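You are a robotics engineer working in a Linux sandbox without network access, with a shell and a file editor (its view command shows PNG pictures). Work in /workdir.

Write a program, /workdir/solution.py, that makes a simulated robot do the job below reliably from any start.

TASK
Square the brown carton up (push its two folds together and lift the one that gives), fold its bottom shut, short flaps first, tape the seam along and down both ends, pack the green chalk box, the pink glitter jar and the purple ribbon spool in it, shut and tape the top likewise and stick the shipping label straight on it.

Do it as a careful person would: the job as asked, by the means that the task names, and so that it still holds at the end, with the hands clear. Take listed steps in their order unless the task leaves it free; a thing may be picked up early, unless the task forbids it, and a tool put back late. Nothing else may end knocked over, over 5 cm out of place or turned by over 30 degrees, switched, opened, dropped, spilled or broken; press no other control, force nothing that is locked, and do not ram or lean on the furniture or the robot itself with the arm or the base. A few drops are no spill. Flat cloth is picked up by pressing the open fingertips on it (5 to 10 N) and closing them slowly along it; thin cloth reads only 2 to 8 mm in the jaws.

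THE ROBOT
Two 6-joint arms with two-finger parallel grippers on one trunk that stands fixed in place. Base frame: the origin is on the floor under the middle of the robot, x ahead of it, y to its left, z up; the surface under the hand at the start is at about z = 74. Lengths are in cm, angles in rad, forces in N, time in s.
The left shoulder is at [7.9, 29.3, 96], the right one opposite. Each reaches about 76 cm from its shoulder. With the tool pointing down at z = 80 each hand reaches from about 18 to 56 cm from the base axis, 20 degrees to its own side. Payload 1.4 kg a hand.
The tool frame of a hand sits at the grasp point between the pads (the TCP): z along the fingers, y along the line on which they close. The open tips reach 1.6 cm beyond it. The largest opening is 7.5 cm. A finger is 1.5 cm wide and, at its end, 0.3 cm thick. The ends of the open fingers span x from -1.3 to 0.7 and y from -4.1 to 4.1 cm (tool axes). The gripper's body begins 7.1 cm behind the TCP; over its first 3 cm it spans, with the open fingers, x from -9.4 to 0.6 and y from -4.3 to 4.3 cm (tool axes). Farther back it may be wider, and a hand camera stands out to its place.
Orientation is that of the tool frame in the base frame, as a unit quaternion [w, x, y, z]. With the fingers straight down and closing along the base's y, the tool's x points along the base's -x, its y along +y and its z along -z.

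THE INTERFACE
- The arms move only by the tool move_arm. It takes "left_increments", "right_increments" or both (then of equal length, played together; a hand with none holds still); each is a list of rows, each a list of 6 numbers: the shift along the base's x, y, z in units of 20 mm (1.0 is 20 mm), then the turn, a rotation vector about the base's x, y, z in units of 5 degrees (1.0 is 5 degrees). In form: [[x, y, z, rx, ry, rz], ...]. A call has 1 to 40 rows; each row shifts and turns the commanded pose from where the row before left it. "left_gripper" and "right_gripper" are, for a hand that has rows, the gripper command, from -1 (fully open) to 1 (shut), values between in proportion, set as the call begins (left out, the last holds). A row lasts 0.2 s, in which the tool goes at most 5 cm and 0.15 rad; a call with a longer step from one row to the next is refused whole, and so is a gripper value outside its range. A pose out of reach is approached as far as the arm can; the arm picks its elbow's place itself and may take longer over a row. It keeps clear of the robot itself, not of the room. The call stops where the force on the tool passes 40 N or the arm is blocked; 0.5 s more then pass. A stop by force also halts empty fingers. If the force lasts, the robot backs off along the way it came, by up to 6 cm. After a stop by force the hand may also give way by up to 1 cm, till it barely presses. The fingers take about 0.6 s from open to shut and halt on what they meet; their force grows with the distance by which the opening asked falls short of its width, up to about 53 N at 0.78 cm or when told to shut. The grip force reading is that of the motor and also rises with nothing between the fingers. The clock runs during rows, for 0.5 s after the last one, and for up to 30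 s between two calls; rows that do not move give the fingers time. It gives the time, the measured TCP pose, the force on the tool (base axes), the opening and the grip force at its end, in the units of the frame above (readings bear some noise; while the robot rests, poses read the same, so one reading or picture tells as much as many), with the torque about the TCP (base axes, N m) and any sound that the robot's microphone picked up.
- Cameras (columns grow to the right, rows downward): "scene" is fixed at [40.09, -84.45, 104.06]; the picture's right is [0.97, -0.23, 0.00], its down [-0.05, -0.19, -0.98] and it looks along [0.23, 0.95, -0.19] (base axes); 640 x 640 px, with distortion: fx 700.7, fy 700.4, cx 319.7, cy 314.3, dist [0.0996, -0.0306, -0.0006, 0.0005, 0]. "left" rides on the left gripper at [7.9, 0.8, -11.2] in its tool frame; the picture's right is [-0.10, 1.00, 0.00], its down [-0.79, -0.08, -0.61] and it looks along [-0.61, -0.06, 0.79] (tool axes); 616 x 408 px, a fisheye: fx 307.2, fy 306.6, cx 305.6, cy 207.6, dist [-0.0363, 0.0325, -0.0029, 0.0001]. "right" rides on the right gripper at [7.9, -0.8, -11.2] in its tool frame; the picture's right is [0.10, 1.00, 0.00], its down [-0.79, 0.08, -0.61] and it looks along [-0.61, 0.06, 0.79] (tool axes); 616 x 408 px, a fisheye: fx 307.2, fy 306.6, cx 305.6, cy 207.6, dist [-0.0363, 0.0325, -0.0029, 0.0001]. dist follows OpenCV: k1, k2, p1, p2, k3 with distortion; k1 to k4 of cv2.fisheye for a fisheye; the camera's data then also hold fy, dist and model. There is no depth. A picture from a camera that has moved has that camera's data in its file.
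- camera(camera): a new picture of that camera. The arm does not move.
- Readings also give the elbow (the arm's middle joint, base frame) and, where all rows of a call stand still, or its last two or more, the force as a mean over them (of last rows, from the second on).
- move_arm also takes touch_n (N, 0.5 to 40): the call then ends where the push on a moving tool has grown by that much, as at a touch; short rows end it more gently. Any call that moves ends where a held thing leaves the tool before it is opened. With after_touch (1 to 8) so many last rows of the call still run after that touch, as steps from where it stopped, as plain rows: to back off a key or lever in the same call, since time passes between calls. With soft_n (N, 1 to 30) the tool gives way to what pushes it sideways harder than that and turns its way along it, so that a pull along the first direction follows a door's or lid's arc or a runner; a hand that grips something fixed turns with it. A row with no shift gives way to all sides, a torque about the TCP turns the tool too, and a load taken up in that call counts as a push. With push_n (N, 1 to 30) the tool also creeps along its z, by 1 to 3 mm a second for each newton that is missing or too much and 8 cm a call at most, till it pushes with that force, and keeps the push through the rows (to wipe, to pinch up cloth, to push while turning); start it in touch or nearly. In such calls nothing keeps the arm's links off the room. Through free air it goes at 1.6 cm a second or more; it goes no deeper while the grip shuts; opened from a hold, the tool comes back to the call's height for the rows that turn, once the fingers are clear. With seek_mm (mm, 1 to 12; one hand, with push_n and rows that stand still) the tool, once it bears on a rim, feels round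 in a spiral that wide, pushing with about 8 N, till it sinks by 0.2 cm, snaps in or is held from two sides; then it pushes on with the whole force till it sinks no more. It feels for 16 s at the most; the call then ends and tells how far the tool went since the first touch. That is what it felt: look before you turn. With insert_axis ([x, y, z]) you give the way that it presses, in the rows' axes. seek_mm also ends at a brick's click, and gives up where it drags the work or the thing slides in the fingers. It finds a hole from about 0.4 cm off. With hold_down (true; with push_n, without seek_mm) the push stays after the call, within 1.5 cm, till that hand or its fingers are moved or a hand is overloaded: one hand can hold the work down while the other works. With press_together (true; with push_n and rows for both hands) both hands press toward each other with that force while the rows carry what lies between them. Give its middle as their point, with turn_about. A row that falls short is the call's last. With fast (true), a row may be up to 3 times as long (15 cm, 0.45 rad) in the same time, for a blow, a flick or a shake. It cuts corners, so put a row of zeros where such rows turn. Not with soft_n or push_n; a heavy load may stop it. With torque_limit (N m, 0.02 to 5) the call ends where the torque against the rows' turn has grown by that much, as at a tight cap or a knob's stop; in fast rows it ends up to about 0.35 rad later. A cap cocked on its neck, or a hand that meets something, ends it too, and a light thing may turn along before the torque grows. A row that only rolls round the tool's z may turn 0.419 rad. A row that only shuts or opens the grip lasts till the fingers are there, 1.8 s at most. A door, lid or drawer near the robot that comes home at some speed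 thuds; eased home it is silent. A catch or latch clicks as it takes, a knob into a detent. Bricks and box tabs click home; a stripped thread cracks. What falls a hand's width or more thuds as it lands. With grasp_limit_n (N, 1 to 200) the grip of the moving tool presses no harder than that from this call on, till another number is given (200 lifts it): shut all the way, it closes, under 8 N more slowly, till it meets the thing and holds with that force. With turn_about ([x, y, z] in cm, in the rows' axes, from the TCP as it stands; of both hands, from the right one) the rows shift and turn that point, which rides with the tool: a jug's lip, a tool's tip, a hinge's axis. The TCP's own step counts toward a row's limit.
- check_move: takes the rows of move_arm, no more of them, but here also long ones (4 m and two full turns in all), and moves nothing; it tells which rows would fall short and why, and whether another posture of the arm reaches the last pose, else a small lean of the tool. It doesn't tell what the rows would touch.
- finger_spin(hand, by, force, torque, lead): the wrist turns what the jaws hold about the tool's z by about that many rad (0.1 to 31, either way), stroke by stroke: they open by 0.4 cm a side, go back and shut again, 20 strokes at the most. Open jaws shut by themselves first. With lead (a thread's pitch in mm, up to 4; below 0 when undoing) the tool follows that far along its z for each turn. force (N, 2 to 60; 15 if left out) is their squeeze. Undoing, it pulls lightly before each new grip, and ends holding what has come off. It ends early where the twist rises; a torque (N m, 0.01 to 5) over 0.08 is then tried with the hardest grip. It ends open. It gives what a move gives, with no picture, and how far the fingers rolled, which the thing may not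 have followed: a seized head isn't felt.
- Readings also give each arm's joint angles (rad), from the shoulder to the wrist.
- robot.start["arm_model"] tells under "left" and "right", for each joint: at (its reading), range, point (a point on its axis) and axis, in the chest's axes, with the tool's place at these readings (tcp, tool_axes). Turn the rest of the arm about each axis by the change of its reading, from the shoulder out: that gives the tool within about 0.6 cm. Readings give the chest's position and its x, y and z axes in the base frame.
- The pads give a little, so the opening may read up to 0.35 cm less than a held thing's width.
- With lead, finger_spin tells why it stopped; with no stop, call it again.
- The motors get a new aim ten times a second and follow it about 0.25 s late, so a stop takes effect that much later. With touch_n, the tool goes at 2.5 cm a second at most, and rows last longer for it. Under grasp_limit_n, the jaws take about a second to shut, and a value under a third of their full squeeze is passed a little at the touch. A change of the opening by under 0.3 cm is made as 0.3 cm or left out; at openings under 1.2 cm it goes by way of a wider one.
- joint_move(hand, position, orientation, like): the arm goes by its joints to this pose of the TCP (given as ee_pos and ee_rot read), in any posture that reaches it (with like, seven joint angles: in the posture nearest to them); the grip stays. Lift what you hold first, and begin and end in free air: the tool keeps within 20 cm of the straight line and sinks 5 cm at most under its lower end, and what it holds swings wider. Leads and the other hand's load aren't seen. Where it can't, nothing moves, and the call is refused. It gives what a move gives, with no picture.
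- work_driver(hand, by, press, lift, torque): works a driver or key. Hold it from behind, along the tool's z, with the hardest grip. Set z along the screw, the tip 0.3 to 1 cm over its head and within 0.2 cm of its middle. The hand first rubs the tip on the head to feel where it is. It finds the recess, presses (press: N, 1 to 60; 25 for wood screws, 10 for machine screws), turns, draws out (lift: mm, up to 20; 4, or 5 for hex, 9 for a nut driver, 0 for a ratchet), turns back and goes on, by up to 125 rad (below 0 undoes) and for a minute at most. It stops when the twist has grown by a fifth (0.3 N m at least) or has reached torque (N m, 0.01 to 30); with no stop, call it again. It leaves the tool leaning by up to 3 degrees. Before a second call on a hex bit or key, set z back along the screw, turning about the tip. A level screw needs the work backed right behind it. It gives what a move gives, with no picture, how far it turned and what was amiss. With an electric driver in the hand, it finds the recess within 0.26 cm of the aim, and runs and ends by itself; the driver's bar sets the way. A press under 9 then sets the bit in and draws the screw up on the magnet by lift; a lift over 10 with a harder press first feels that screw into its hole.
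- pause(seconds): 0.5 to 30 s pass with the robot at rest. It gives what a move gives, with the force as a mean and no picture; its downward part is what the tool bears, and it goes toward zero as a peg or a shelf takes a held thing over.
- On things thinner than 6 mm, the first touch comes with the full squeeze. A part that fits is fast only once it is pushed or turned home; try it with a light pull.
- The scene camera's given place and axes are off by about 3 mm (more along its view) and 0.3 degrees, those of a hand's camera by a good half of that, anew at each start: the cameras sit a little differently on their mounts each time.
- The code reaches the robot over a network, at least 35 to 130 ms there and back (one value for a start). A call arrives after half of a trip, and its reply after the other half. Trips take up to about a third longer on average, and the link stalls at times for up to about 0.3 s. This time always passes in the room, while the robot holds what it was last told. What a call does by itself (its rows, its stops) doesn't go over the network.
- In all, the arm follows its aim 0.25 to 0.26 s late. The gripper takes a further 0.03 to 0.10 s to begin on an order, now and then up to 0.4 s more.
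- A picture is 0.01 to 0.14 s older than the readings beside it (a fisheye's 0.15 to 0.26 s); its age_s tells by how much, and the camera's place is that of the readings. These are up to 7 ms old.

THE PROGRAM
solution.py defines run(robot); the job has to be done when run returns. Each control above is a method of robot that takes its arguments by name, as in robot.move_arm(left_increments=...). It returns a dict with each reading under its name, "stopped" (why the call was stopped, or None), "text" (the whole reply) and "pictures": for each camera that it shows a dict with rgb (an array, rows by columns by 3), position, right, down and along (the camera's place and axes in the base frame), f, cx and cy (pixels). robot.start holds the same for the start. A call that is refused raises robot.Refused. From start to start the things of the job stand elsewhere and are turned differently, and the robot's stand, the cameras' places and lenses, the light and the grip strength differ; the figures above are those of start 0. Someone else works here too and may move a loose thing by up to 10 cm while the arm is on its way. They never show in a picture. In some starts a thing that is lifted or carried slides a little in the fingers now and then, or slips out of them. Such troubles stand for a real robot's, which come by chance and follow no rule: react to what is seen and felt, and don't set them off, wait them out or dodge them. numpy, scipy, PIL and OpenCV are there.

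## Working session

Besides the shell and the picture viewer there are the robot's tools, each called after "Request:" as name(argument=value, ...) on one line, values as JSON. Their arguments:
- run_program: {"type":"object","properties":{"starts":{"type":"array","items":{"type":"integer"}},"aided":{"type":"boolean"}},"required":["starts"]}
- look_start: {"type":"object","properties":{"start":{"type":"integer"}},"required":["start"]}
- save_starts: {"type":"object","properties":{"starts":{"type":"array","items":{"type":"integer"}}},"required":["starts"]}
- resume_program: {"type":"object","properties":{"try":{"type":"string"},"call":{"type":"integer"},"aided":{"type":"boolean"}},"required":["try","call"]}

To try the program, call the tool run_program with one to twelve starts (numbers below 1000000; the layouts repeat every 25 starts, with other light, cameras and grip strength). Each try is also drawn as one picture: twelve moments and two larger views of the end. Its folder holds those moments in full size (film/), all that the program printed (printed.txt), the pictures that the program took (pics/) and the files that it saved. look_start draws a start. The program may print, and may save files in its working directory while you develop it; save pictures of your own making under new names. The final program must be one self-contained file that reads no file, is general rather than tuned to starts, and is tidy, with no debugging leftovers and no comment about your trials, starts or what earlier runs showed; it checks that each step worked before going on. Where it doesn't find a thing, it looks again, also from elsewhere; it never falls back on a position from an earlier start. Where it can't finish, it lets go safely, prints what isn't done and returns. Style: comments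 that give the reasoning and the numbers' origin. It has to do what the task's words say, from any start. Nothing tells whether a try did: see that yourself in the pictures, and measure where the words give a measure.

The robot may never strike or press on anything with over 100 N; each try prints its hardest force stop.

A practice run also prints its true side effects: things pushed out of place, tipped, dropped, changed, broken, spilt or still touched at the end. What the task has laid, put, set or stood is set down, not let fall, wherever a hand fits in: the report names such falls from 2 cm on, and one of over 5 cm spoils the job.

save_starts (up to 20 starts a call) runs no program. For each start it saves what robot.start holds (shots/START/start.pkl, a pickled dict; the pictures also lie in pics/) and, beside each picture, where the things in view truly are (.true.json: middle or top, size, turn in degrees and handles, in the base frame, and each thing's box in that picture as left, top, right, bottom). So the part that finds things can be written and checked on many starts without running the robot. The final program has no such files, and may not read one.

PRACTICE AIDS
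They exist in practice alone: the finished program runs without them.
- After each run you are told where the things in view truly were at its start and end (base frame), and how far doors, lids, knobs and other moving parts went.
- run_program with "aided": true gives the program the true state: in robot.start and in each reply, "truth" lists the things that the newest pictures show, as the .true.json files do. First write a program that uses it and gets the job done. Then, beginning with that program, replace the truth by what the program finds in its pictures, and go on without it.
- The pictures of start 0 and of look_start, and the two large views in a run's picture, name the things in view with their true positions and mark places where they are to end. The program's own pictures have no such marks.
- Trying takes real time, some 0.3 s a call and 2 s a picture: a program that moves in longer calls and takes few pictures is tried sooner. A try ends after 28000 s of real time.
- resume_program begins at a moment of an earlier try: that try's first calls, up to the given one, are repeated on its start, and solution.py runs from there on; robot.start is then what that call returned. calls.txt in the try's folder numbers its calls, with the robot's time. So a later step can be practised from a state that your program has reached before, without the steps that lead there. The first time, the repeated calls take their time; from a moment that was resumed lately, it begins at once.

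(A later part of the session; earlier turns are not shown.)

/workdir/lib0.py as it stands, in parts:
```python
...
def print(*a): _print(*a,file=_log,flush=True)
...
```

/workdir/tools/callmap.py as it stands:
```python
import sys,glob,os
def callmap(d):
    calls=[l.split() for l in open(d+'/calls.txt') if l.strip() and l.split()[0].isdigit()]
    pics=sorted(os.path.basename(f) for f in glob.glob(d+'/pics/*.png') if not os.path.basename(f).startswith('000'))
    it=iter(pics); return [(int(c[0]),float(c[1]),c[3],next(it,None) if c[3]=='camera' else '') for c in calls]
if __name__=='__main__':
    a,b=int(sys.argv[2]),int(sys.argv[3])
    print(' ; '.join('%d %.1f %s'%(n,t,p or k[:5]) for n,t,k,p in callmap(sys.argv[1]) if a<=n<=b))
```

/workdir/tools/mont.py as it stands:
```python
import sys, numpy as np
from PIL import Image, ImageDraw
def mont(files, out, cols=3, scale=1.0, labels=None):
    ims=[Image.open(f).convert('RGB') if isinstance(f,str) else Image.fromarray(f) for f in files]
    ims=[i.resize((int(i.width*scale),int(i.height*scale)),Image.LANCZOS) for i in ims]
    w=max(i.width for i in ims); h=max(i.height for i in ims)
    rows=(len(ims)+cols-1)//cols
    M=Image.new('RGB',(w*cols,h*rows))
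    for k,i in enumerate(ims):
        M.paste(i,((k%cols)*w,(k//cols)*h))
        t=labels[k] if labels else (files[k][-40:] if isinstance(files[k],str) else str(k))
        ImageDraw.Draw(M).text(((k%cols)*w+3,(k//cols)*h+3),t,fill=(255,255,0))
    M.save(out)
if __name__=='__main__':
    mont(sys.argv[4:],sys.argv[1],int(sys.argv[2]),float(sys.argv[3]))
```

View /workdir/runs/142_start227/film.png

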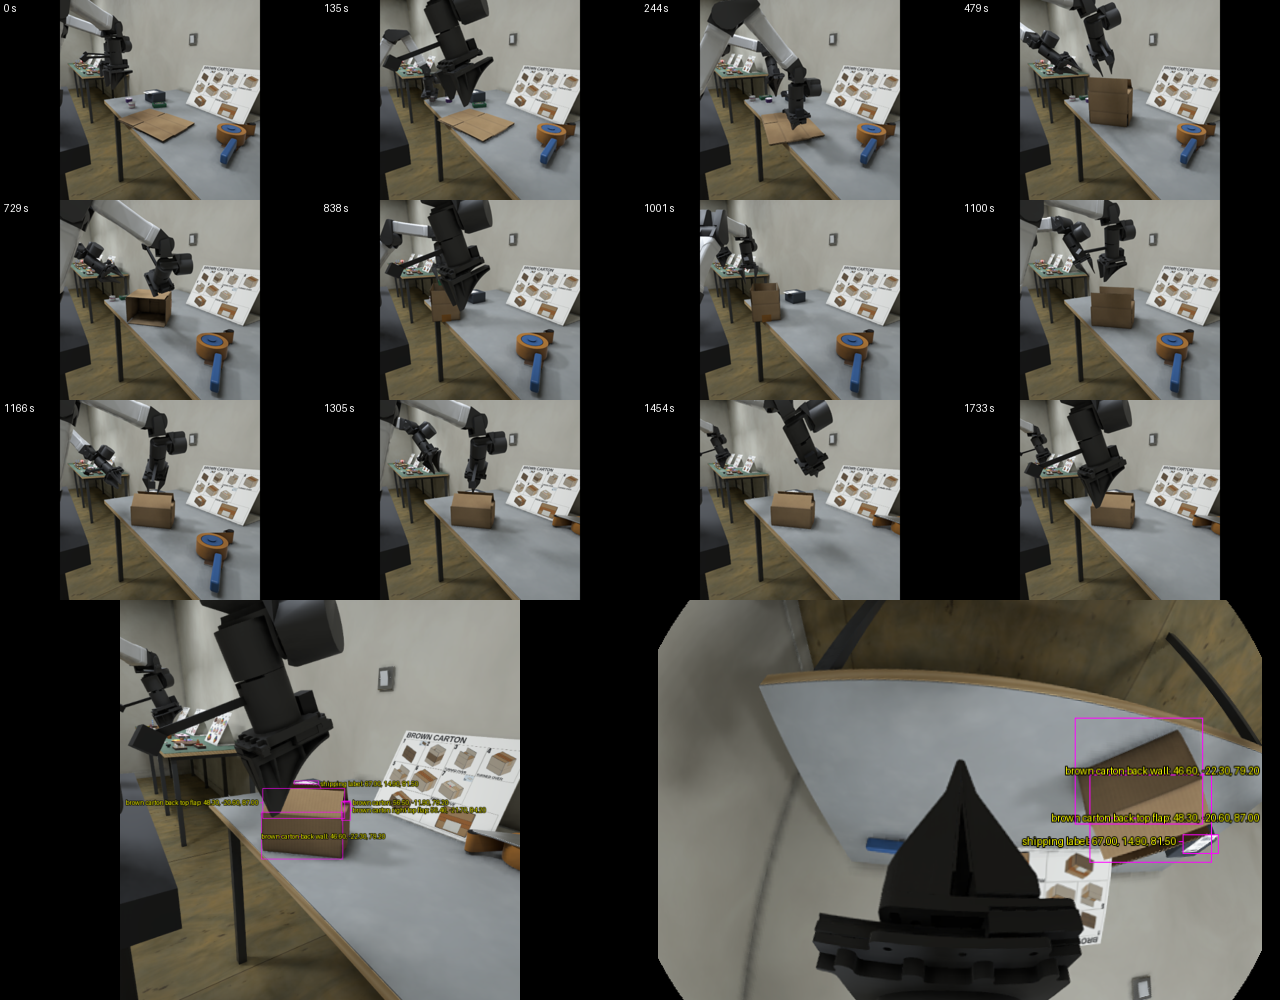

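```bash
cd /workdir && python3 tools/callmap.py runs/142_start227 560 610; sed -n 1,243p src/60_tape.py
```

```text
560 1172.4 move_ ; 561 1175.5 move_ ; 562 1175.7 594_right.png ; 563 1177.8 move_ ; 564 1178.0 596_right.png ; 565 1184.7 move_ ; 566 1184.9 598_right.png ; 567 1186.2 move_ ; 568 1187.2 move_ ; 569 1188.3 move_ ; 570 1189.4 move_ ; 571 1191.4 move_ ; 572 1191.6 604_right.png ; 573 1193.3 move_ ; 574 1195.4 move_ ; 575 1204.2 move_ ; 576 1205.0 move_ ; 577 1205.1 609_right.png ; 578 1206.2 move_ ; 579 1212.6 move_ ; 580 1213.6 move_ ; 581 1217.8 move_ ; 582 1223.0 move_ ; 583 1224.3 move_ ; 584 1224.4 616_left.png ; 585 1228.1 move_ ; 586 1228.2 619_right.png ; 587 1228.4 620_scene.png ; 588 1234.4 move_ ; 589 1237.3 move_ ; 590 1237.5 623_right.png ; 591 1239.6 move_ ; 592 1239.8 625_right.png ; 593 1243.1 move_ ; 594 1243.2 627_right.png ; 595 1247.0 move_ ; 596 1247.2 629_right.png ; 597 1251.1 move_ ; 598 1255.8 move_ ; 599 1255.9 632_left.png ; 600 1258.4 move_ ; 601 1258.5 634_left.png ; 602 1261.7 move_ ; 603 1261.8 636_left.png ; 604 1265.9 move_ ; 605 1266.0 638_left.png ; 606 1268.5 move_ ; 607 1268.7 640_left.png ; 608 1271.4 move_ ; 609 1271.5 642_left.png ; 610 1274.9 move_


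# ---------------------------------------------------------------- the tape gun
# Frame: origin on the table under the pressure roller as the gun lies on its side plate,
# x from the handle to the head, y toward the blade and the roll.

ROLLER, MIDPLANE, HANDLE = 1.2, 2.9, 2.2  # the roller's radius, the middle plane's height, the handle's width
GUN_WEIGHT, GUN_MIDDLE = 3.5, vec(-12, 5, MIDPLANE)
ROLL = vec(-10.5, 6.2, 5.3)  # the middle of the roll's upper face
GUN_BALLS = np.array([(0, 0, z, 1.4) for z in (-1.6, 0, 1.6)] + [(-3, 1.5, z, 1.8) for z in (-1.2, 1.2)]
                     + [(-10.5 + 2.8 * cosd(t), 6.2 + 2.8 * sind(t), 0, 2.9) for t in range(0, 360, 45)]
                     + [(x, 3.35, 0, 1.9) for x in np.arange(-28.5, -14, 2.5)]) + (0, 0, MIDPLANE, 0)


def on_handle(x, lean, camera_to_head=False):
    return Pose((x, 3.35, MIDPLANE - 0.4), axes(vec(sind(lean), 0, -cosd(lean)), y=-Y if camera_to_head else Y))


# Only the working grip lets the wrist lead the gun along the seam, but it takes a gun only near by and
# turned to the left. The others reach ever farther, and hold it ever farther from its weight.
WORK_GRIP = on_handle(-19, 10, True)
CARRY_GRIPS = [on_handle(*at) for at in ((-21.5, 10), (-21.5, 25), (-22, 40), (-24, 48))]
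TURNED_GRIPS = [on_handle(-21.5, 10, True), on_handle(-23, -10, True)]  # for one that has fallen head toward the robot


def carry_grip(rig, *places):
    """The first grip in which the gun is easily reached at all these places, or else the best."""
    return max(CARRY_GRIPS + TURNED_GRIPS,
               key=lambda grip: min(0.15, *(rig.margin("right", place @ grip) for place in places)))


def burden(rig, grip):
    """Tells the right arm that it bears the gun in this grip."""
    arm = rig.arms["right"]
    arm.holds, arm.held = ("gun", grip), placed(grip.inv(), GUN_BALLS)
    arm.weight, arm.weight_at, arm.push_at = GUN_WEIGHT, grip.inv()(GUN_MIDDLE), grip.inv()(MIDPLANE * Z)


def fetch_gun(rig):
    """Finds the gun. If it has fallen, or been moved, out of reach, a fingertip on its roll
    slides it to where its handle can be taken however it is turned."""
    for _ in range(4):
        gun = find(rig, "gun", "right")
        grip = gun @ carry_grip(rig, gun)
        leaning = eased(rig, "right", grip)
        if rig.margin("right", leaning) > 0.08 and alike(leaning, grip, 1, 19):
            return
        way = [gun + t * (vec(40, -45, TABLE + ROLL[2]) - gun(ROLL)) for t in np.linspace(0, 1, 5)]
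        grips = reach_over(rig, "gun", way, [{"right": ROLL}])
        put(rig, "gun", way[2])  # it may stay behind
        slide(rig, grips, way, 4 * unit(way[-1].p - gun.p) - 7 * Z)  # the pull keeps the soft wrist from giving way
    raise Trouble("the gun is out of reach")


def take_gun(rig, choose):
    fetch_gun(rig)
    grip = close_in(rig, "right", "gun", choose, 6.0, hover=7)
    rig.homes.setdefault("gun", rig.things["gun"])
    rig.grip("right", 0, grasp_limit_n=200)
    st(rig, 'gun', 'right')  # DEV
    if not -0.4 < rig.gap("right") - HANDLE < 0.7:
        raise Trouble("missed the gun's handle")
    burden(rig, grip)
    del rig.room["gun"]
    rise(rig, "right", 5, speed=1.0)
    showgun(rig, grip)  # DEV


def lay_gun(rig, place):
    grip = rig.arms["right"].holds[1]
    travel(rig, "right", eased(rig, "right", place @ grip + 4 * Z), speed=2.2)
    rig.settle("right")
    showgun(rig, grip)  # DEV
    rig.go("right", eased(rig, "right", place @ grip), speed=0.6)
    rig.arms["right"].empty()
    put(rig, "gun", place)
    rig.go("right", rig.aim("right"))  # the arm no longer bears its weight
    rig.grip("right", 6.0)
    showerr(rig, "gun", place)  # DEV
    rise(rig, "right", 7)
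    showerr(rig, "gun", place)  # DEV


def move_gun(rig, place):
    for _ in range(3):
        if alike(rig.things["gun"], place, 2.5, 8):
            return
        take_gun(rig, lambda gun: carry_grip(rig, gun, place))
        lay_gun(rig, place)
        find(rig, "gun", "right")
    raise Trouble("the gun does not come to lie where it should")


def measure_grip(rig):
    """How the gun truly sits in the working grip, from the rims of its roll and core in the hand's camera."""
    def grip(dx, dy, dz, pitch):
        return WORK_GRIP.turned(rot(Y, pitch), WORK_GRIP.p) + (dx, dy, dz)

    def misses(numbers):
        return ((view.project((tool @ grip(*numbers).inv())(points)) - pixels) * normals).sum(1)

    view, tool, ring, numbers = rig.look("right"), rig.where("right"), circle(1, 0, 90), np.zeros(4)
    warmth = view.chroma[..., 0] - view.chroma[..., 1]
    for reach in (35, 15, 7, 4):
        gun, found = tool @ grip(*numbers).inv(), []
        # Glare may bleach the roll, so its blue core leads.
        for radius, channel in [(3.75, -warmth)] + [(5.5, warmth)] * (reach < 10):
            rim = radius * ring + ROLL
            pixels, normals, sharp = view.edges(channel, gun(rim), ring @ gun.R.T, np.cross(Z, ring) @ gun.R.T,
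                                                reach, 0.1)
            found.append((rim[sharp], pixels[sharp], normals[sharp]))
        points, pixels, normals = map(np.concatenate, zip(*found))
        if len(points) < 15:
            raise Trouble("the gun is not in the hand as it should be")
        numbers = least_squares(lambda numbers: np.r_[misses(numbers), reach * numbers * (0, 1, 1, 0.03)],
                                numbers, loss="soft_l1").x
    note("  grip", numbers, len(points), np.median(np.abs(misses(numbers))))  # DEV
    numbers[1:] -= (numbers[1], 0, 1.2)  # what a gun that sits true reads, by the dark seam round its core
    burden(rig, grip(*numbers))
    if not alike(grip(*numbers), WORK_GRIP, 1.6, 7):
        raise Trouble("the gun has slid in the fingers")
    return grip(*numbers)


def gun_tool(x, z, lean, grip=WORK_GRIP):
    """The tool, in the carton's top frame, with the roller at (x, z) and the handle leaning lean
    degrees the way it goes."""
    along, toward_blade = vec(-sind(lean), 0, -cosd(lean)), vec(-cosd(lean), 0, sind(lean))
    roller = Pose((x, 0, z), np.column_stack([along, toward_blade, np.cross(along, toward_blade)]))
    return roller @ Pose(-MIDPLANE * Z) @ grip


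AT_WALL = HALF[0] + ROLLER
TAIL = -4.1  # where the strip ends on each end wall: short of the other seam's strip
# The left hand on the far flap, low beside the gun's way and rolled so that its camera passes over the feeder.
# The first of these bends the wrist least; the others stretch the arm ever less.
BRACES = [tip_at(vec(6, -5.6, 0), aslant(bearing, 64) @ rot(Z, -55), EDGE) for bearing in range(-51, -35, 3)]


def tape_seam(rig, carton):
    """Rolls one strip up the right end, along the seam and down the left end, where the blade cuts
    it. The left hand holds the flaps down, then the carton against the roller's push. Once the tape
    sticks the strip is finished come what may, as breaking off would tear it."""
    top, arm = carton.top(), rig.arms["right"]

    def roll(x, z, lean, ahead, down, rest=0):
        held = vec(0, 0, rig.arms["left"].push[2]) - 0.6 * ahead * top.R[:, 0]
        rig.play({"right": rig.line("right", top @ gun_tool(x, z, lean, grip), speed=0.5, spin=0.05),
                  "left": [rig.aim("left")]},
                 pushes={"right": top.R @ vec(ahead, 0, -down), "left": held}, rest=rest)
        at = top.inv()(rig.where("right")(arm.push_at))
        note(f'#{rig.robot.n}', f1((x, z, lean, ahead, down)), 'at', f1(at), 'box', f1((top.inv() @ true_box(rig)).p[:2]), rig.reply.get('heard', ''), flapstr(rig.robot.truth)[10:24])  # DEV
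        return at

    def lay(x, z, lean, ahead, down, rest=0, presses=(1, 1.2, 1.4)):
        """The tape sticks only under some 3 N, and then it is heard to rip off the roll; else press harder."""
        rig.sounds = ""
        for harder in presses:
            at = roll(x, z, lean, harder * ahead, harder * down, rest)
            if "snap" in rig.sounds:
                raise Trouble("the tape has torn")
            if "rip" in rig.sounds:
                break
            rest = 2
        return at

    travel(rig, "right", top @ gun_tool(-15, TAIL, -10), speed=2.2, rest=2)
    grip = measure_grip(rig)
    hold_shut(rig, carton)
    roll(-AT_WALL - 0.9, TAIL, -10, 0, 0)
    rig.settle("right", point=arm.push_at)
    showgun(rig, grip)  # DEV
    roll(-AT_WALL, TAIL, -10, 0, 0)
    lay(-AT_WALL, TAIL, -10, 5, 0, rest=2)
    if "rip" not in rig.sounds:
        raise Trouble("the tape does not catch on the end wall")
    x, _, z = lay(-AT_WALL, -1.4, -10, 5, 0)
    # Over the edge the roller springs forward, 1.2 cm for each newton; it goes on from where it has got to.
    for z in np.arange(max(z + 0.4, -0.8), 3, 0.4):
        if x > -9.0:  # the long flaps begin 0.7 cm short of the wall
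            break
        x = roll(-AT_WALL + max(0, z - 0.4), z, -10, 2.8, 0)[0]
    arm.aim, arm.push = top @ gun_tool(x, ROLLER, -10, grip), -5 * Z
    lay(x + 0.4, ROLLER, -10, 0.3, 5.5, rest=2)  # the tape tears if it is drawn over 4 cm without sticking
    lay(max(-4, x + 2), ROLLER, -10, 0.3, 5.5)
    carton.flaps[:] = 90
    rig.play({"left": [rig.aim("left")] * 2}, pushes={"left": NO_PUSH})
    rig.go("left", rig.aim("left") + (3 * Z + 2 * top.R[:, 0]), speed=1)
    # A nearly straight arm reads forces that are not there, and is stopped for them.
    brace = max((top @ pose for pose in BRACES), key=lambda pose: min(0.3, rig.margin("left", pose)))
    rig.go("left", brace + 3 * Z, brace + 1.5 * Z, gap=0)
    rig.go("left", brace, speed=0.5)
    rig.play({"left": [brace] * 3}, pushes={"left": -9.5 * Z})
    lay(2, ROLLER, 20, 0.3, 5.5)
    z = lay(8.5, ROLLER, 55, 0.3, 5.5)[2]
    for x in np.arange(9.2, 14.5, 0.5):
        if z < 0:
            break
        z = roll(x, ROLLER, 55, 0.3, 4.5)[2]
    roll(AT_WALL, -1.5, 55, -3, 0.5)
    roll(AT_WALL, -1.6, 55, -5, 0)
    lay(AT_WALL, TAIL, 55, -5, 0, presses=(1, 1.15))  # any harder would push the carton from under the brace
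    # Raising the handle by some 20 degrees brings the blade onto the tape.
    for lean in (27, 18, 10):
        roll(AT_WALL, TAIL, lean, -3.5, 0)
        if "snap" in rig.sounds:
            break
    roll(AT_WALL, TAIL, lean, 0, 0)
    roll(AT_WALL + 3, TAIL, 27, 0, 0)
    rig.go("right", top @ gun_tool(AT_WALL + 4, 3, 27, grip), speed=1)
    rig.play({"left": [rig.aim("left")] * 2}, pushes={"left": NO_PUSH})
    rig.shift("left", 5 * Z)
    rig.room["carton"] = carton.block()


def shows(views, face, spots, beside):
    """The share of the spots on a face of the carton (a frame, z outward) that look unlike the bare card
    beside each in any view, as glare may hide that in one. None if most of them are out of sight."""
    points = face(np.stack([spots, *beside]))
    seen, unlike = np.zeros((2, len(spots)), bool)
    for view in views:
        if unit(view.pose.p - face.p) @ face.R[:, 2] > 0.45:  # seen more aslant, the tape's sheen hides its colour
            clear, *looks = (view.sample(channel, points.reshape(-1, 3)).reshape(points.shape[:2])
                             for channel in (1.0 - view.hidden, np.log(view.light), *view.chroma.transpose(2, 0, 1)))
            looks, clear = np.stack(looks, 2), clear.min(0) > 0.9
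            seen |= clear
            # Sheen may make the tape as light and as blue as card, but it stays redder (by 0.1 in log R/G).
            # So weighted, tape and label differ from card by 0.25 and more, card from card by under 0.15.
            unlike |= clear & (np.linalg.norm((looks[0] - looks[1:]) * (1, 2.5, 1), axis=2).min(0) > 0.16)
    return unlike[seen].mean() if seen.mean() > 0.6 else None


def check_tape(views, carton):
    """The strip must lie on both flaps all along, and run 3 cm down the ends, as far as these are in view."""
    top = carton.top()
    faces = [(top, np.arange(-9, 9.1, 1))]
    faces += [(top @ Pose(g * HALF[0] * X, rot(Y, 90 * g)), g * np.arange(1, 3.1, 0.4)) for g in (1, -1)]
    for face, xs in faces:
        spots = np.array([(x, y, 0) for x in xs for y in (-0.8, 0.8)])
        share = shows(views, face, spots, [spots * (1, 0, 0) + y * Y for y in (-5, 5)])
        note("  tape", share)  # DEV
        if share is not None and share < 0.6:
            raise Trouble("the tape does not cover the seam and both ends")
```

```bash
cd /workdir && P=runs/142_start227/pics; rm -f view/a.png; python3 tools/mont.py view/a.png 3 0.7 $P/596_right.png $P/598_right.png $P/604_right.png $P/609_right.png $P/619_right.png $P/620_scene.png $P/623_right.png $P/625_right.png $P/627_right.png; cat src/90_main.py
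```

```text
# ---------------------------------------------------------------- the job
# Each step looks at what is there and does what is still missing, so it can be taken again.

class Job:
    def __init__(self, rig):
        self.rig, self.carton = rig, None
        self.new_strip = False  # whether a strip has been laid and not yet been looked at

    def look_round(self):
        survey(self.rig)

    def make_room(self):
        rig = self.rig
        self.works, working = zip(*(choose_work(rig, sealed) for sealed in (False, True)))
        self.packing, packing = choose_packing(rig, self.works)
        self.swept = np.vstack([*working, packing])
        self.squaring, squaring = choose_squaring(rig, self.works[0], self.swept)
        everything = np.vstack([self.swept, squaring, dots(rig.room["flat carton"])])
        # The nearest things first: they may bar the way to the others.
        for name in sorted(ITEMS, key=lambda name: np.hypot(*(rig.things[name].p[:2] - (6, 30)))):
            if clear_item(rig, name, everything, self.packing) < 2:
                raise Trouble(f"found no place for the {name}")
        # The gun is turned on the table for the working grip; at once if it is in the way anyhow.
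        grip = carry_grip(rig, rig.things["gun"])
        self.stage, _ = choose("lay the gun", gun_places(rig, self.swept, (grip, WORK_GRIP)))
        if to_block(squaring, *rig.room["gun"]) < 1.5:
            both = [option for option in gun_places(rig, everything, (grip, WORK_GRIP)) if option[0] > 0.85]
            grips = [other for other in CARRY_GRIPS if other is grip
                     or min(rig.margin("right", place @ other) for place in (rig.things["gun"], self.stage)) > 0.15]
            aside, _ = choose("lay the gun aside",
                              both or [option for grip in grips for option in gun_places(rig, everything, [grip])])
            self.stage = aside if both else self.stage
            move_gun(rig, aside)

    def square(self):
        rig = self.rig
        if "flat carton" in rig.room:
            for _ in range(8):
                now = measure_flat(rig)
                least = 0.1 if alike(now, self.squaring, 0.8, 3) else 0.4  # sliding gets it no nearer than that
                if alike(now, self.squaring, 2.2, 7) and judge(rig, *squaring_needs(now))[0] > least:
                    break
                drag_flat(rig, self.squaring)
            else:
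                raise Trouble("the flat carton does not slide into place")
            self.carton = square_up(rig)
        see_carton(rig, self.carton)

    def lift_or_slide(self, home):
        """Stands the lying carton up by a flap; where no hand can do that, slides it toward home."""
        rig, carton = self.rig, self.carton
        # All the way from the work place to the packing place is clear.
        for place in (self.works[0].toward(self.packing, t) for t in (0, 0.33, 0.67, 1)):
            if way := standing_way(rig, carton, place):
                stand_up(rig, carton, place, *way)
                break
        else:
            drag_lying(rig, carton, home)
        see_carton(rig, carton)

    def stand(self):
        for _ in range(4):
            if not self.carton.lying:
                return
            self.lift_or_slide(self.squaring @ Pose(SQUARED * X))
        raise Trouble("the carton still lies")

    def bring(self, place, cm, degrees):
        """Carries the open carton to place; each try may leave it a little more off."""
        for slack in (1, 1, 1.3, 1.6, 2):
            if alike(self.carton.place, place, slack * cm, slack * degrees):
                return
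            carry_carton(self.rig, self.carton, place)
            see_carton(self.rig, self.carton)
        raise Trouble("the carton does not come to stand where it should")

    def align(self):
        """With its long flaps bent the carton cannot be carried, but pushed back to its heading."""
        for _ in range(3):
            turn = heading(self.carton.place.R.T @ self.works[self.carton.sealed].R[:, 0])
            if abs(turn) < 8:
                return
            nudge(self.rig, self.carton, np.clip(turn, -20, 20))
            see_carton(self.rig, self.carton)

    def fold(self):
        rig, carton, slid = self.rig, self.carton, 0
        for _ in range(8):
            self.stand()
            if carton.flaps[2:].max() < 20:
                self.bring(self.works[carton.sealed], 1.8, 4)
            else:
                self.align()
            # A short flap that stands too high would bar a long one. It hardly shows against the card,
            # but lacks 10 degrees for each cm that the carton has slid along its seam as it was folded.
            if carton.flaps[:2].min() < 70 or slid > 1.2:
                before, new = carton.place, carton.flaps[:2].min() < 70
                fold_short(rig, carton)
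                see_carton(rig, carton)
                slid = new * abs(before.inv()(carton.place.p)[0])
            elif carton.flaps[2:].min() < 30:  # the open fingers reach over the edge of one that leans so far
                crease_long(rig, carton, -1 if carton.flaps[3] < 30 else 1)
                see_carton(rig, carton)
            else:
                return
        raise Trouble("the flaps do not stay folded")

    def tape(self):
        rig, carton = self.rig, self.carton
        if not self.new_strip:  # else the gun has only slipped out on its way back
            self.fold()  # a failed try may have bent a flap back
            park(rig, "left")
            move_gun(rig, self.stage)
            take_gun(rig, lambda gun: WORK_GRIP)
            tape_seam(rig, carton)
            self.new_strip = True
            lay_gun(rig, self.stage)
        views = see_carton(rig, carton)
        self.new_strip = False
        dump_views(f'tape{int(carton.sealed)}.pkl', views, carton=carton)  # DEV
        if carton.flaps[2:].min() < 70:
            raise Trouble("the tape does not hold the flaps")
        check_tape(views, carton)
        carton.flaps[:], carton.taped = 90, True

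    def turn_over(self):
        rig, carton = self.rig, self.carton
        halfway = self.works[0] @ Pose(-3 * Y)  # it lies 3 cm beyond the work place, so as to end there
        move_gun(rig, self.stage)  # if it has fallen, it may be in the way
        for _ in range(6):
            if carton.sealed and not carton.lying:
                return
            if carton.lying and not alike(carton.place, halfway, 5, 15):  # both hands cannot get at it there
                self.lift_or_slide(halfway)
            else:
                if not carton.lying:
                    self.align()
                quarter_turn(rig, carton, self.works[0] if carton.lying else halfway)
                see_carton(rig, carton)
        raise Trouble("the carton does not turn over")

    def at_hand(self, name):
        """Gets the carton and a thing to where that can be packed; tells whether the hand has room for it."""
        rig = self.rig
        self.bring(self.packing, 2.5, 8)
        if handiest(rig, "left", name, rig.things[name], MOVING_LEANS)[0] < 0.6:  # the carton bars the way
            self.bring(self.works[1], 2.5, 8)
            clear_item(rig, name, self.swept, self.packing)
            self.bring(self.packing, 2.5, 8)
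        clear_item(rig, name, dots(rig.room["carton"]), self.carton.place)
        return handiest(rig, "left", name, rig.things[name], PACKING_LEANS)[0] > 0

    def pack(self):
        rig, carton = self.rig, self.carton
        for name in ITEMS:  # one that has slipped from the fingers over the carton's opening is in it
            if name in rig.room and (np.abs(carton.place.inv()(rig.things[name].p))[:2] < HALF[:2] - 2).all():
                del rig.room[name]
        while names := [name for name in ITEMS if name in rig.room]:
            # One that is hemmed in waits till the others have left room.
            pack_item(rig, next(filter(self.at_hand, names), names[0]), carton)
            see_carton(rig, carton)

    def label(self):
        rig, carton = self.rig, self.carton
        if not carton.labelled:
            if not rig.arms["left"].holds:
                self.align()
                take_label(rig, carton)
            lay_label(rig, carton)
        press_label(rig, carton)

    def tidy(self):
        rig = self.rig
        park(rig, "left")
        if "gun" in rig.homes:
            home = dots(block_at("gun", rig.homes["gun"]))
            if any(to_block(home, *block) < 0 for name, block in rig.room.items() if "carton" in name):
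                raise Trouble("the carton is in the gun's place")
            move_gun(rig, rig.homes["gun"])
        park(rig, "right")

    def let_go(self):
        """After trouble: frees the hands, puts back what they carry and takes them out of the way."""
        rig = self.rig
        back_off(rig)
        for side, arm in rig.arms.items():
            name = arm.holds and arm.holds[0]
            if name == "gun" and abs(rig.gap(side) - HANDLE) < 0.4:
                lay_gun(rig, rig.things[name])
            elif name in ITEMS and holding(rig, side, name):
                set_down(rig, side, rig.things[name])
            elif name and name != "label":
                # It has slipped out, and is looked for from under the hand on.
                fallen = rig.where(side) @ arm.holds[1].inv()
                put(rig, name, flat(*numbers_of(fallen)))
                arm.empty()
        for side in SIDES:
            park(rig, side)


STEPS = [("find the things", Job.look_round), ("make room", Job.make_room), ("square the carton", Job.square),
         ("stand it up", Job.stand), ("fold its bottom", Job.fold), ("tape its bottom", Job.tape),
         ("turn it over", Job.turn_over), ("pack it", Job.pack), ("fold its top", Job.fold), ("tape its top", Job.tape),
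         ("stick the label on", Job.label), ("put the gun back", Job.tidy)]


def take_step(job, what, step):
    """Tries a step up to four times, letting go and looking at the carton anew after each failure."""
    # A fit or a choice that has nothing to go on raises one of the last three.
    troubles = Trouble, job.rig.robot.Refused, ValueError, LookupError, cv2.error
    for attempt in range(4):
        try:
            if attempt and job.carton:
                see_carton(job.rig, job.carton)
            step(job)
            step_note(job, what)  # DEV
            return True
        except troubles as trouble:
            print(f"Could not {what}: {trouble}")
            trouble_note(trouble)  # DEV
        for _ in range(3):
            with suppress(*troubles):
                job.let_go()
                break
    return False


def work(job, steps):
    """Takes the steps till one fails; the last, which tidies up, in any case."""
    *steps, last = steps
    while steps and take_step(job, *steps[0]):
        del steps[0]
    if not take_step(job, *last):
        steps.append(last)
    print("Not done: " + ", ".join(what for what, _ in steps) if steps else "The carton is packed, taped and labelled.")


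def run(robot):
    work(Job(Rig(robot)), STEPS)
```

View /workdir/view/a.png

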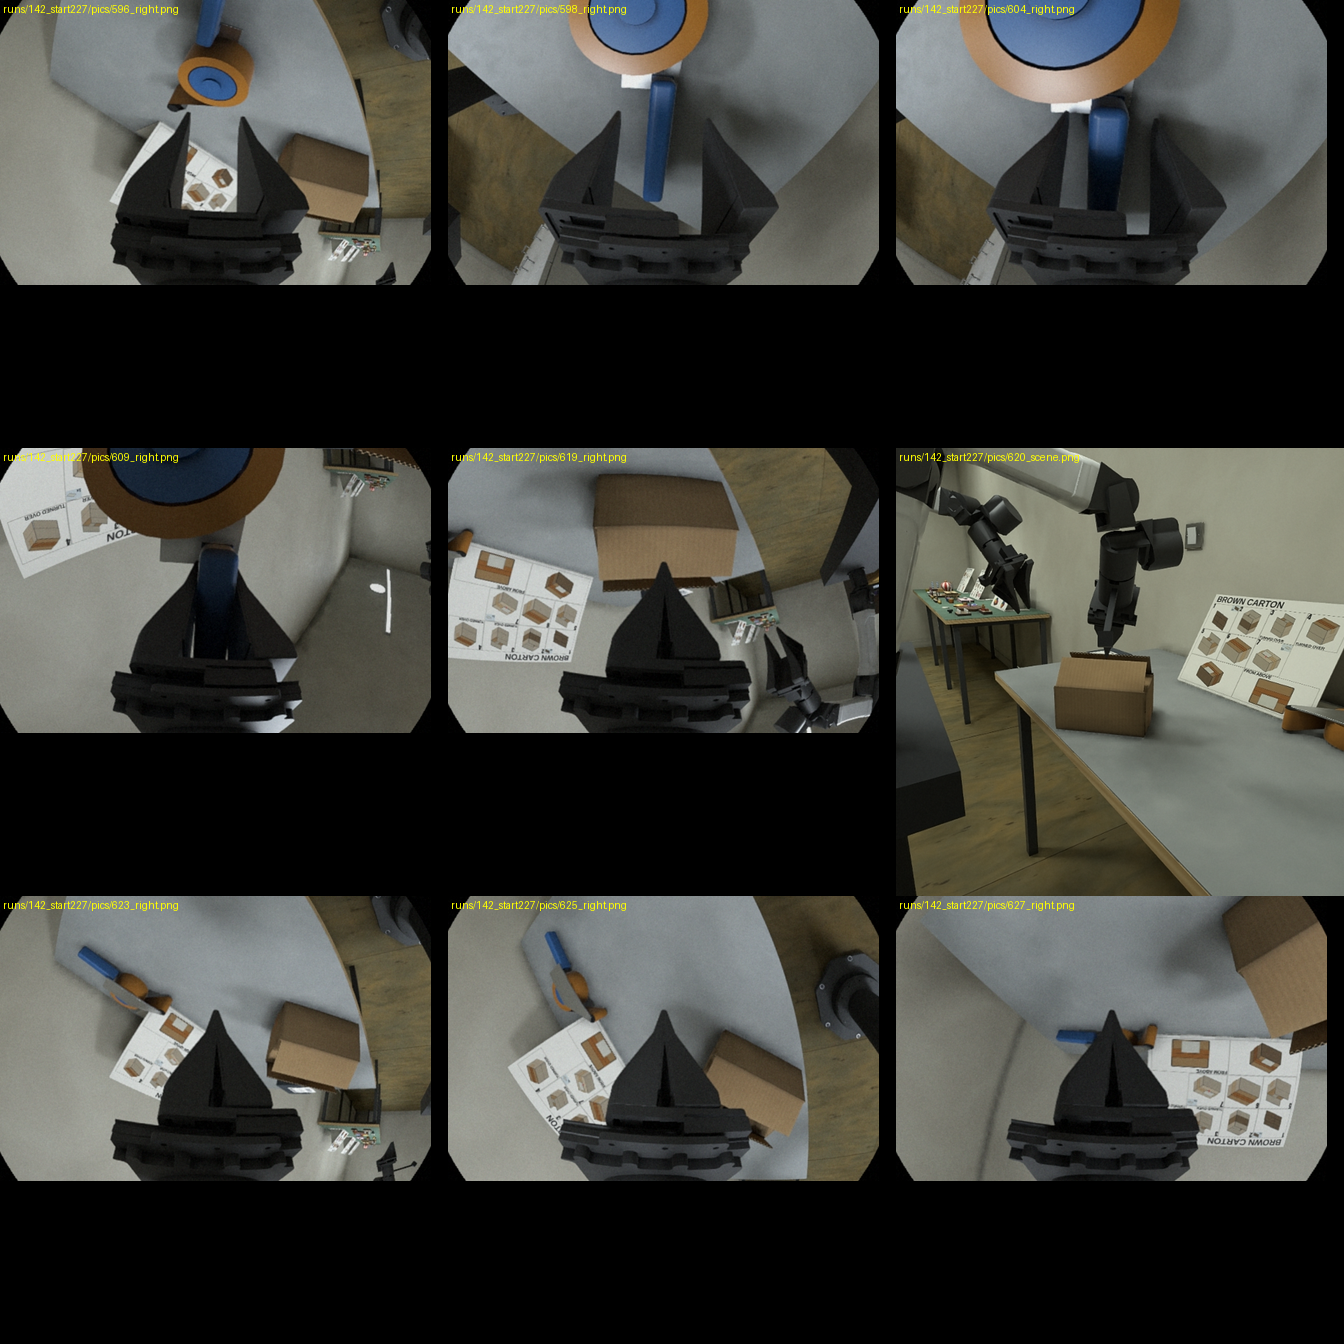

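```bash
cd /workdir && grep -l "slid in the fingers" runs/1[0-9][0-9]_start*/printed.txt; grep -l "held thing left" runs/1[1-4][0-9]_start*/printed.txt; cat tools/callmap.py; cat src/10_arm.py | sed -n 60,299p
```

```text
runs/104_start136/printed.txt
runs/115_start211/printed.txt
runs/142_start226/printed.txt
runs/142_start227/printed.txt
runs/142_start234/printed.txt
runs/110_start155/printed.txt
runs/113_start184/printed.txt
runs/114_start206/printed.txt
runs/130_start218/printed.txt
runs/130_start223/printed.txt
runs/134_start156/printed.txt
runs/134_start181/printed.txt
runs/134_start222/printed.txt
runs/142_start235/printed.txt
import sys,glob,os
def callmap(d):
    calls=[l.split() for l in open(d+'/calls.txt') if l.strip() and l.split()[0].isdigit()]
    pics=sorted(os.path.basename(f) for f in glob.glob(d+'/pics/*.png') if not os.path.basename(f).startswith('000'))
    it=iter(pics); return [(int(c[0]),float(c[1]),c[3],next(it,None) if c[3]=='camera' else '') for c in calls]
if __name__=='__main__':
    a,b=int(sys.argv[2]),int(sys.argv[3])
    print(' ; '.join('%d %.1f %s'%(n,t,p or k[:5]) for n,t,k,p in callmap(sys.argv[1]) if a<=n<=b))


def forward(side, q):
    return chain(side, q)[0]


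def torques(side, q, force, point):
    """Joint torques (N m) of a force (N, base axes) at a point of the tool (tool frame)."""
    pose, points, directions = chain(side, q)
    return (np.cross(pose(point) - points, force) * directions).sum(1) / 100


def own_weight(side, q):
    """Joint torques of the arm's own weight; rough masses, as they only scale BENDING."""
    pose, points, directions = chain(side, q)
    places = [points[1:3].mean(0), points[2:4].mean(0), points[3:5].mean(0), points[4],
              points[4] + 7 * pose.R[:, 2]]
    total = np.zeros(6)
    for carried_by, mass, place in zip((2, 3, 4, 4, 6), (1.4, 1.0, 0.45, 0.35, 0.75), places):
        moment = (np.cross(place - points, -9.81 * mass * Z) * directions).sum(1) / 100
        total[:carried_by] += moment[:carried_by]
    return total


class Arm:
    """One arm: what it is told, where it is meant to be, and how its readings err."""

    def __init__(self, side):
        self.side = side
        self.error = np.zeros(15)  # joint zeros (rad), hand mount (cm, rad), arm's foot (cm)
        self.told, self.sure = None, True  # the robot's commanded pose, and whether it is known for certain
        self.aim = None  # where the tool is truly meant to be
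        self.outlook = None  # the last aim that was only for a picture, and may be given up
        self.read = None  # joint readings at the last reply
        self.way = np.zeros(6)  # way in which each joint last went, -1 to 1
        self.trim = np.zeros(6)  # what settling has added to the joint commands
        self.weight, self.weight_at = 0.0, np.zeros(3)  # N, and its place in the tool frame
        self.holds = None  # the name of what the hand carries, and the grip on it
        self.held = np.zeros((0, 4))  # balls (tool frame) round that
        self.push, self.push_at = np.zeros(3), TIP  # force that the tool is to exert

    def empty(self):
        self.holds, self.held, self.weight, self.push_at = None, np.zeros((0, 4)), 0.0, TIP

    def load(self, q, push):
        return (torques(self.side, q, -self.weight * Z, self.weight_at)
                - torques(self.side, q, push, self.push_at))

    def flex(self, q, push):
        return BENDING * (own_weight(self.side, q) + self.load(q, push)) - PLAY * self.way

    def true_pose(self, q, flex, error=None):
        e = self.error if error is None else error
        return forward(self.side, q + e[:6] + flex) @ Pose(e[6:9], exp(e[9:12])) + e[12:]

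    def where(self):
        return self.true_pose(self.read, self.flex(self.read, self.push))

    def joints(self, pose, push=None):
        """The readings at which the tool is truly at pose, and their margin to the limits."""
        e = self.error
        q, margin = inverse(self.side, (pose + -e[12:]) @ Pose(e[6:9], exp(e[9:12])).inv())
        reach = margin if q[2] < FORE_BEND + 0.6 else 1.0
        q = q - e[:6] - self.flex(q, self.push if push is None else push)
        return q, min(reach, (q - LOW).min(), (HIGH - q).min())

    def command(self, q, push):
        """Joint commands that hold the readings q against friction and load."""
        return q + self.trim + (FRICTION * self.way - self.load(q, push)) / STIFFNESS


class Rig:
    """Moves both arms in true coordinates."""

    def __init__(self, robot):
        self.robot = robot
        self.arms = {side: Arm(side) for side in SIDES}
        self.things = {}  # name -> where each thing was last seen or put
        self.homes = {}  # name -> where a tool was first taken from
        self.room = {}  # name -> the block that it takes up
        self.greys = {}  # camera -> the table's colour in its last picture
        self.scene_error = Pose()  # where the fixed camera is, from where it is said to be
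        self.doubted = None  # the place that the fixed camera last said the carton had left
        self.sounds = ""  # all that the microphone has picked up
        self.take(robot.start)
        for side, arm in self.arms.items():
            arm.told, arm.aim = self.reading(side), arm.where()

    def reading(self, side):
        w, x, y, z = self.reply[side + "_ee_rot"]
        return Pose(self.reply[side + "_ee_pos"], Rotation.from_quat([x, y, z, w]).as_matrix())

    def take(self, reply):
        self.reply = reply
        self.sounds += " ".join(str(text) for name, text in reply.items() if "hear" in name)
        for side, arm in self.arms.items():
            arm.read = inverse(side, self.reading(side))[0]

    def where(self, side):
        return self.arms[side].where()

    def aim(self, side):
        return self.arms[side].aim

    def gap(self, side):
        return self.reply[side + "_finger_gap"]

    def margin(self, side, pose):
        return self.arms[side].joints(pose)[1]

    def play(self, paths, gaps=None, pushes=None, rest=0, **options):
        """Runs paths (side -> a pose for each row). gaps: jaw openings, cm. pushes: forces that
        the tools are to exert by the last row."""
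        count = max(len(path) for path in paths.values())
        told = {}
        for side, path in paths.items():
            arm = self.arms[side]
            first, last = arm.push, np.asarray((pushes or {}).get(side, arm.push), float)
            before, told[side] = arm.joints(arm.aim)[0], []
            for k in range(count + rest):
                push = first + (last - first) * min(1, (k + 1) / count)
                q, margin = arm.joints(path[min(k, len(path) - 1)], push)
                arm.sure &= margin > 0
                arm.way = np.clip(arm.way + (q - before) / 0.002, -1, 1)
                before = q
                told[side].append(forward(side, np.clip(arm.command(q, push), LOW + 0.015, HIGH - 0.015)))
            arm.aim, arm.push = path[-1], last
        self.send(told, gaps, **options)

    def send(self, told, gaps=None, **options):
        rows = {side: [] for side in told}
        for poses in zip(*told.values()):
            steps = {}
            for side, pose in zip(told, poses):
                arm = self.arms[side]
                steps[side] = np.r_[pose.p - arm.told.p, log(pose.R @ arm.told.R.T)]
                arm.told = pose
            # A row may go 5 cm and 0.15 rad at most; longer ones are split.
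            parts = max(int(max(np.linalg.norm(s[:3]) / 4.9, np.linalg.norm(s[3:]) / 0.148)) + 1
                        for s in steps.values())
            for side, step in steps.items():
                rows[side] += [(np.r_[step[:3] / 2, np.degrees(step[3:]) / 5] / parts).tolist()] * parts
        for first in range(0, len(rows[side]), 40):
            call = dict(options)
            for side in told:
                call[side + "_increments"] = rows[side][first:first + 40]
                if gaps and gaps.get(side) is not None:
                    call[side + "_gripper"] = float(np.clip(1 - 2 * gaps[side] / 7.5, -1, 1))
            self.take(self.robot.move_arm(**call))
            why = self.reply["stopped"] or " ".join(
                str(text) for name, text in self.reply.items() if "out of reach" in name)
            if why:
                # The robot has moved its commanded pose back to the tool; after a stop, in both arms.
                for side in SIDES if self.reply["stopped"] else told:
                    arm = self.arms[side]
                    arm.told, arm.trim, arm.way = self.reading(side), np.zeros(6), np.zeros(6)
                    arm.aim, arm.push, arm.sure = arm.where(), NO_PUSH, False
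                raise Halted(why)

    def line(self, side, *poses, speed=2.0, spin=0.1, start=None):
        """Straight path through poses, at speed cm and spin rad a row."""
        path, a = [], start or self.aim(side)
        for b in poses:
            n = int(np.ceil(max(np.linalg.norm(b.p - a.p) / speed, np.linalg.norm(log(b.R @ a.R.T)) / spin, 1)))
            path += [a.toward(b, k / n) for k in range(1, n + 1)]
            a = b
        return path

    def swing(self, side, pose, speed=3.5, spin=0.13, start=None):
        """Path on which the joints turn evenly: it never leaves their ranges."""
        a, b = inverse(side, start or self.aim(side))[0], inverse(side, pose)[0]
        fine = [forward(side, a + (b - a) * t) for t in np.linspace(0, 1, 9)]
        n = 8 * max(max(np.linalg.norm(v.p - u.p) / speed, np.linalg.norm(log(v.R @ u.R.T)) / spin)
                    for u, v in zip(fine, fine[1:]))
        n = max(1, int(np.ceil(n)))
        return [forward(side, a + (b - a) * k / n) for k in range(1, n)] + [pose]

    def go(self, side, *poses, speed=2.0, spin=0.1, gap=None, push=None, **options):
        self.play({side: self.line(side, *poses, speed=speed, spin=spin)}, {side: gap},
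                         None if push is None else {side: push}, **options)

    def shift(self, side, by, **options):
        self.go(side, self.aim(side) + np.asarray(by, float), **options)

    def grip(self, side, gap, **options):
        """A row that does not move the arm at all lasts till the jaws are there."""
        self.send({side: [self.arms[side].told] * 3}, {side: gap}, **options)

    def lag(self, side, point=TIP):
        """How far a point of the tool is from where it is meant to be."""
        return self.where(side)(point) - self.aim(side)(point)

    def catch_up(self, side):
        """After a stop or at the end of its reach the robot changes its commanded pose and does not say
        to what. In free air that shows as a lag beyond what friction explains, and the record is made good."""
        arm = self.arms[side]
        meant, got = forward(side, arm.joints(arm.aim)[0]), self.reading(side)
        if not (alike(meant, got, 1.5, 5) if arm.sure else alike(meant, got, 0.5, 2.5)):
            note("  catch up", self.robot.n, side, arm.sure, got.p - meant.p, np.degrees(log(got.R @ meant.R.T)))  # DEV
            arm.told = Pose(arm.told.p + got.p - meant.p, got.R @ meant.R.T @ arm.told.R)
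            self.play({side: [arm.aim] * 3})
        arm.sure = True

    def settle(self, *sides, within=0.12, point=TIP, tries=3):
        """In free air: trims the joint commands till the tools are where they are meant to be."""
        for _ in range(tries):
            told = {}
            for side in sides:
                if np.linalg.norm(self.lag(side, point)) > within:
                    arm = self.arms[side]
                    q = arm.joints(arm.aim)[0]
                    miss = q - arm.read
                    way = np.where(np.abs(miss) > 0.0015, np.sign(miss), arm.way)
                    # A joint that must go on is told to go farther; one that must turn back
                    # has its friction fed the other way, and keeps half of what it overshot.
                    arm.trim += np.where(np.abs(miss) > 0.0015, np.where(way * arm.way > 0, 1.0, 0.3), 0) * miss
                    arm.way = way
                    told[side] = [forward(side, np.clip(arm.command(q, arm.push), LOW + 0.015, HIGH - 0.015))] * 2
            if not told:
                break
            self.send(told)

    def look(self, name):
        """A picture, with a hand camera's place made good by the arm's calibration."""
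        picture = self.robot.camera(camera=name)["pictures"][name]
        view = View(picture, self.arms.get(name), self.reading(name) if name in SIDES else None)
        if name not in SIDES:
            view.pose = view.pose @ self.scene_error
        for side, arm in self.arms.items():
            hand = placed(self.where(side), hand_balls(self.gap(side)))
            links, count = arm_balls(side, arm.read, np.zeros((0, 4))), len(FINGER_BALLS)
            view.hide([hand[:count], hand[count:2 * count], hand[2 * count:2 * count + 9]])
            view.hide([np.array([(6, 30 * SIDES[side], z, 5.5) for z in (90, 98)])])  # its turret
            if arm.holds and arm.holds[0] != "label":
                view.hide([placed(self.where(side), arm.held)])
            if side != name:
                view.hide([hand[2 * count:], links[:4], links[3:10], links[9:]])
        view.balance(self.greys.get(name))
        self.greys[name] = view.grey
        return view
```

```bash
cd /workdir && ls runs/142_start226/pics | head -5; cat runs/142_start226/pics/$(ls runs/142_start226/pics | grep right.json | sed -n 30p); python3 - <<'E'
import glob,json,numpy as np,cv2
out=[]
for s in range(224,236):
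    L=[]
    for f in sorted(glob.glob(f'runs/142_start{s}/pics/*_right.png')):
        im=cv2.imread(f).astype(float)
        a=im[5:40,270:330].mean((0,1)); b=im[160:220,300:325].mean((0,1)); 
        l=im[250:280,262:280].mean(); r=im[250:280,350:368].mean()
        if a[0]>1.3*a[2] and b[0]>1.3*b[2] and l<45 and r<45: L.append(f)
    print(s,[x.split('/')[-1] for x in L])
E
```

```text
000_left.json
000_left.png
000_right.json
000_right.png
000_scene.json
{"position": [43.49, -66.56, 96.28], "right": [0.4278, -0.9014, 0.0658], "down": [-0.8096, -0.3499, 0.4712], "along": [-0.4018, -0.2549, -0.8795], "f": 307.2, "cx": 305.6, "cy": 207.6, "fy": 306.6, "dist": [-0.0363, 0.0325, -0.0029, 0.0001], "model": "fisheye", "age_s": 0.171}224 ['316_right.png', '322_right.png', '574_right.png', '579_right.png']
225 ['113_right.png', '318_right.png', '323_right.png', '589_right.png', '594_right.png']
226 ['122_right.png', '350_right.png', '597_right.png', '602_right.png', '628_right.png', '633_right.png', '740_right.png']
227 ['303_right.png', '604_right.png', '609_right.png']
228 ['106_right.png', '265_right.png', '269_right.png', '545_right.png', '655_right.png']
229 ['378_right.png', '383_right.png', '675_right.png', '679_right.png', '788_right.png']
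230 ['319_right.png', '323_right.png', '586_right.png', '591_right.png']
231 ['337_right.png', '594_right.png', '706_right.png']
232 ['348_right.png', '617_right.png']
233 ['100_right.png', '262_right.png', '269_right.png', '275_right.png', '563_right.png', '686_right.png']
234 ['300_right.png', '555_right.png', '589_right.png']
235 ['372_right.png', '628_right.png']
```

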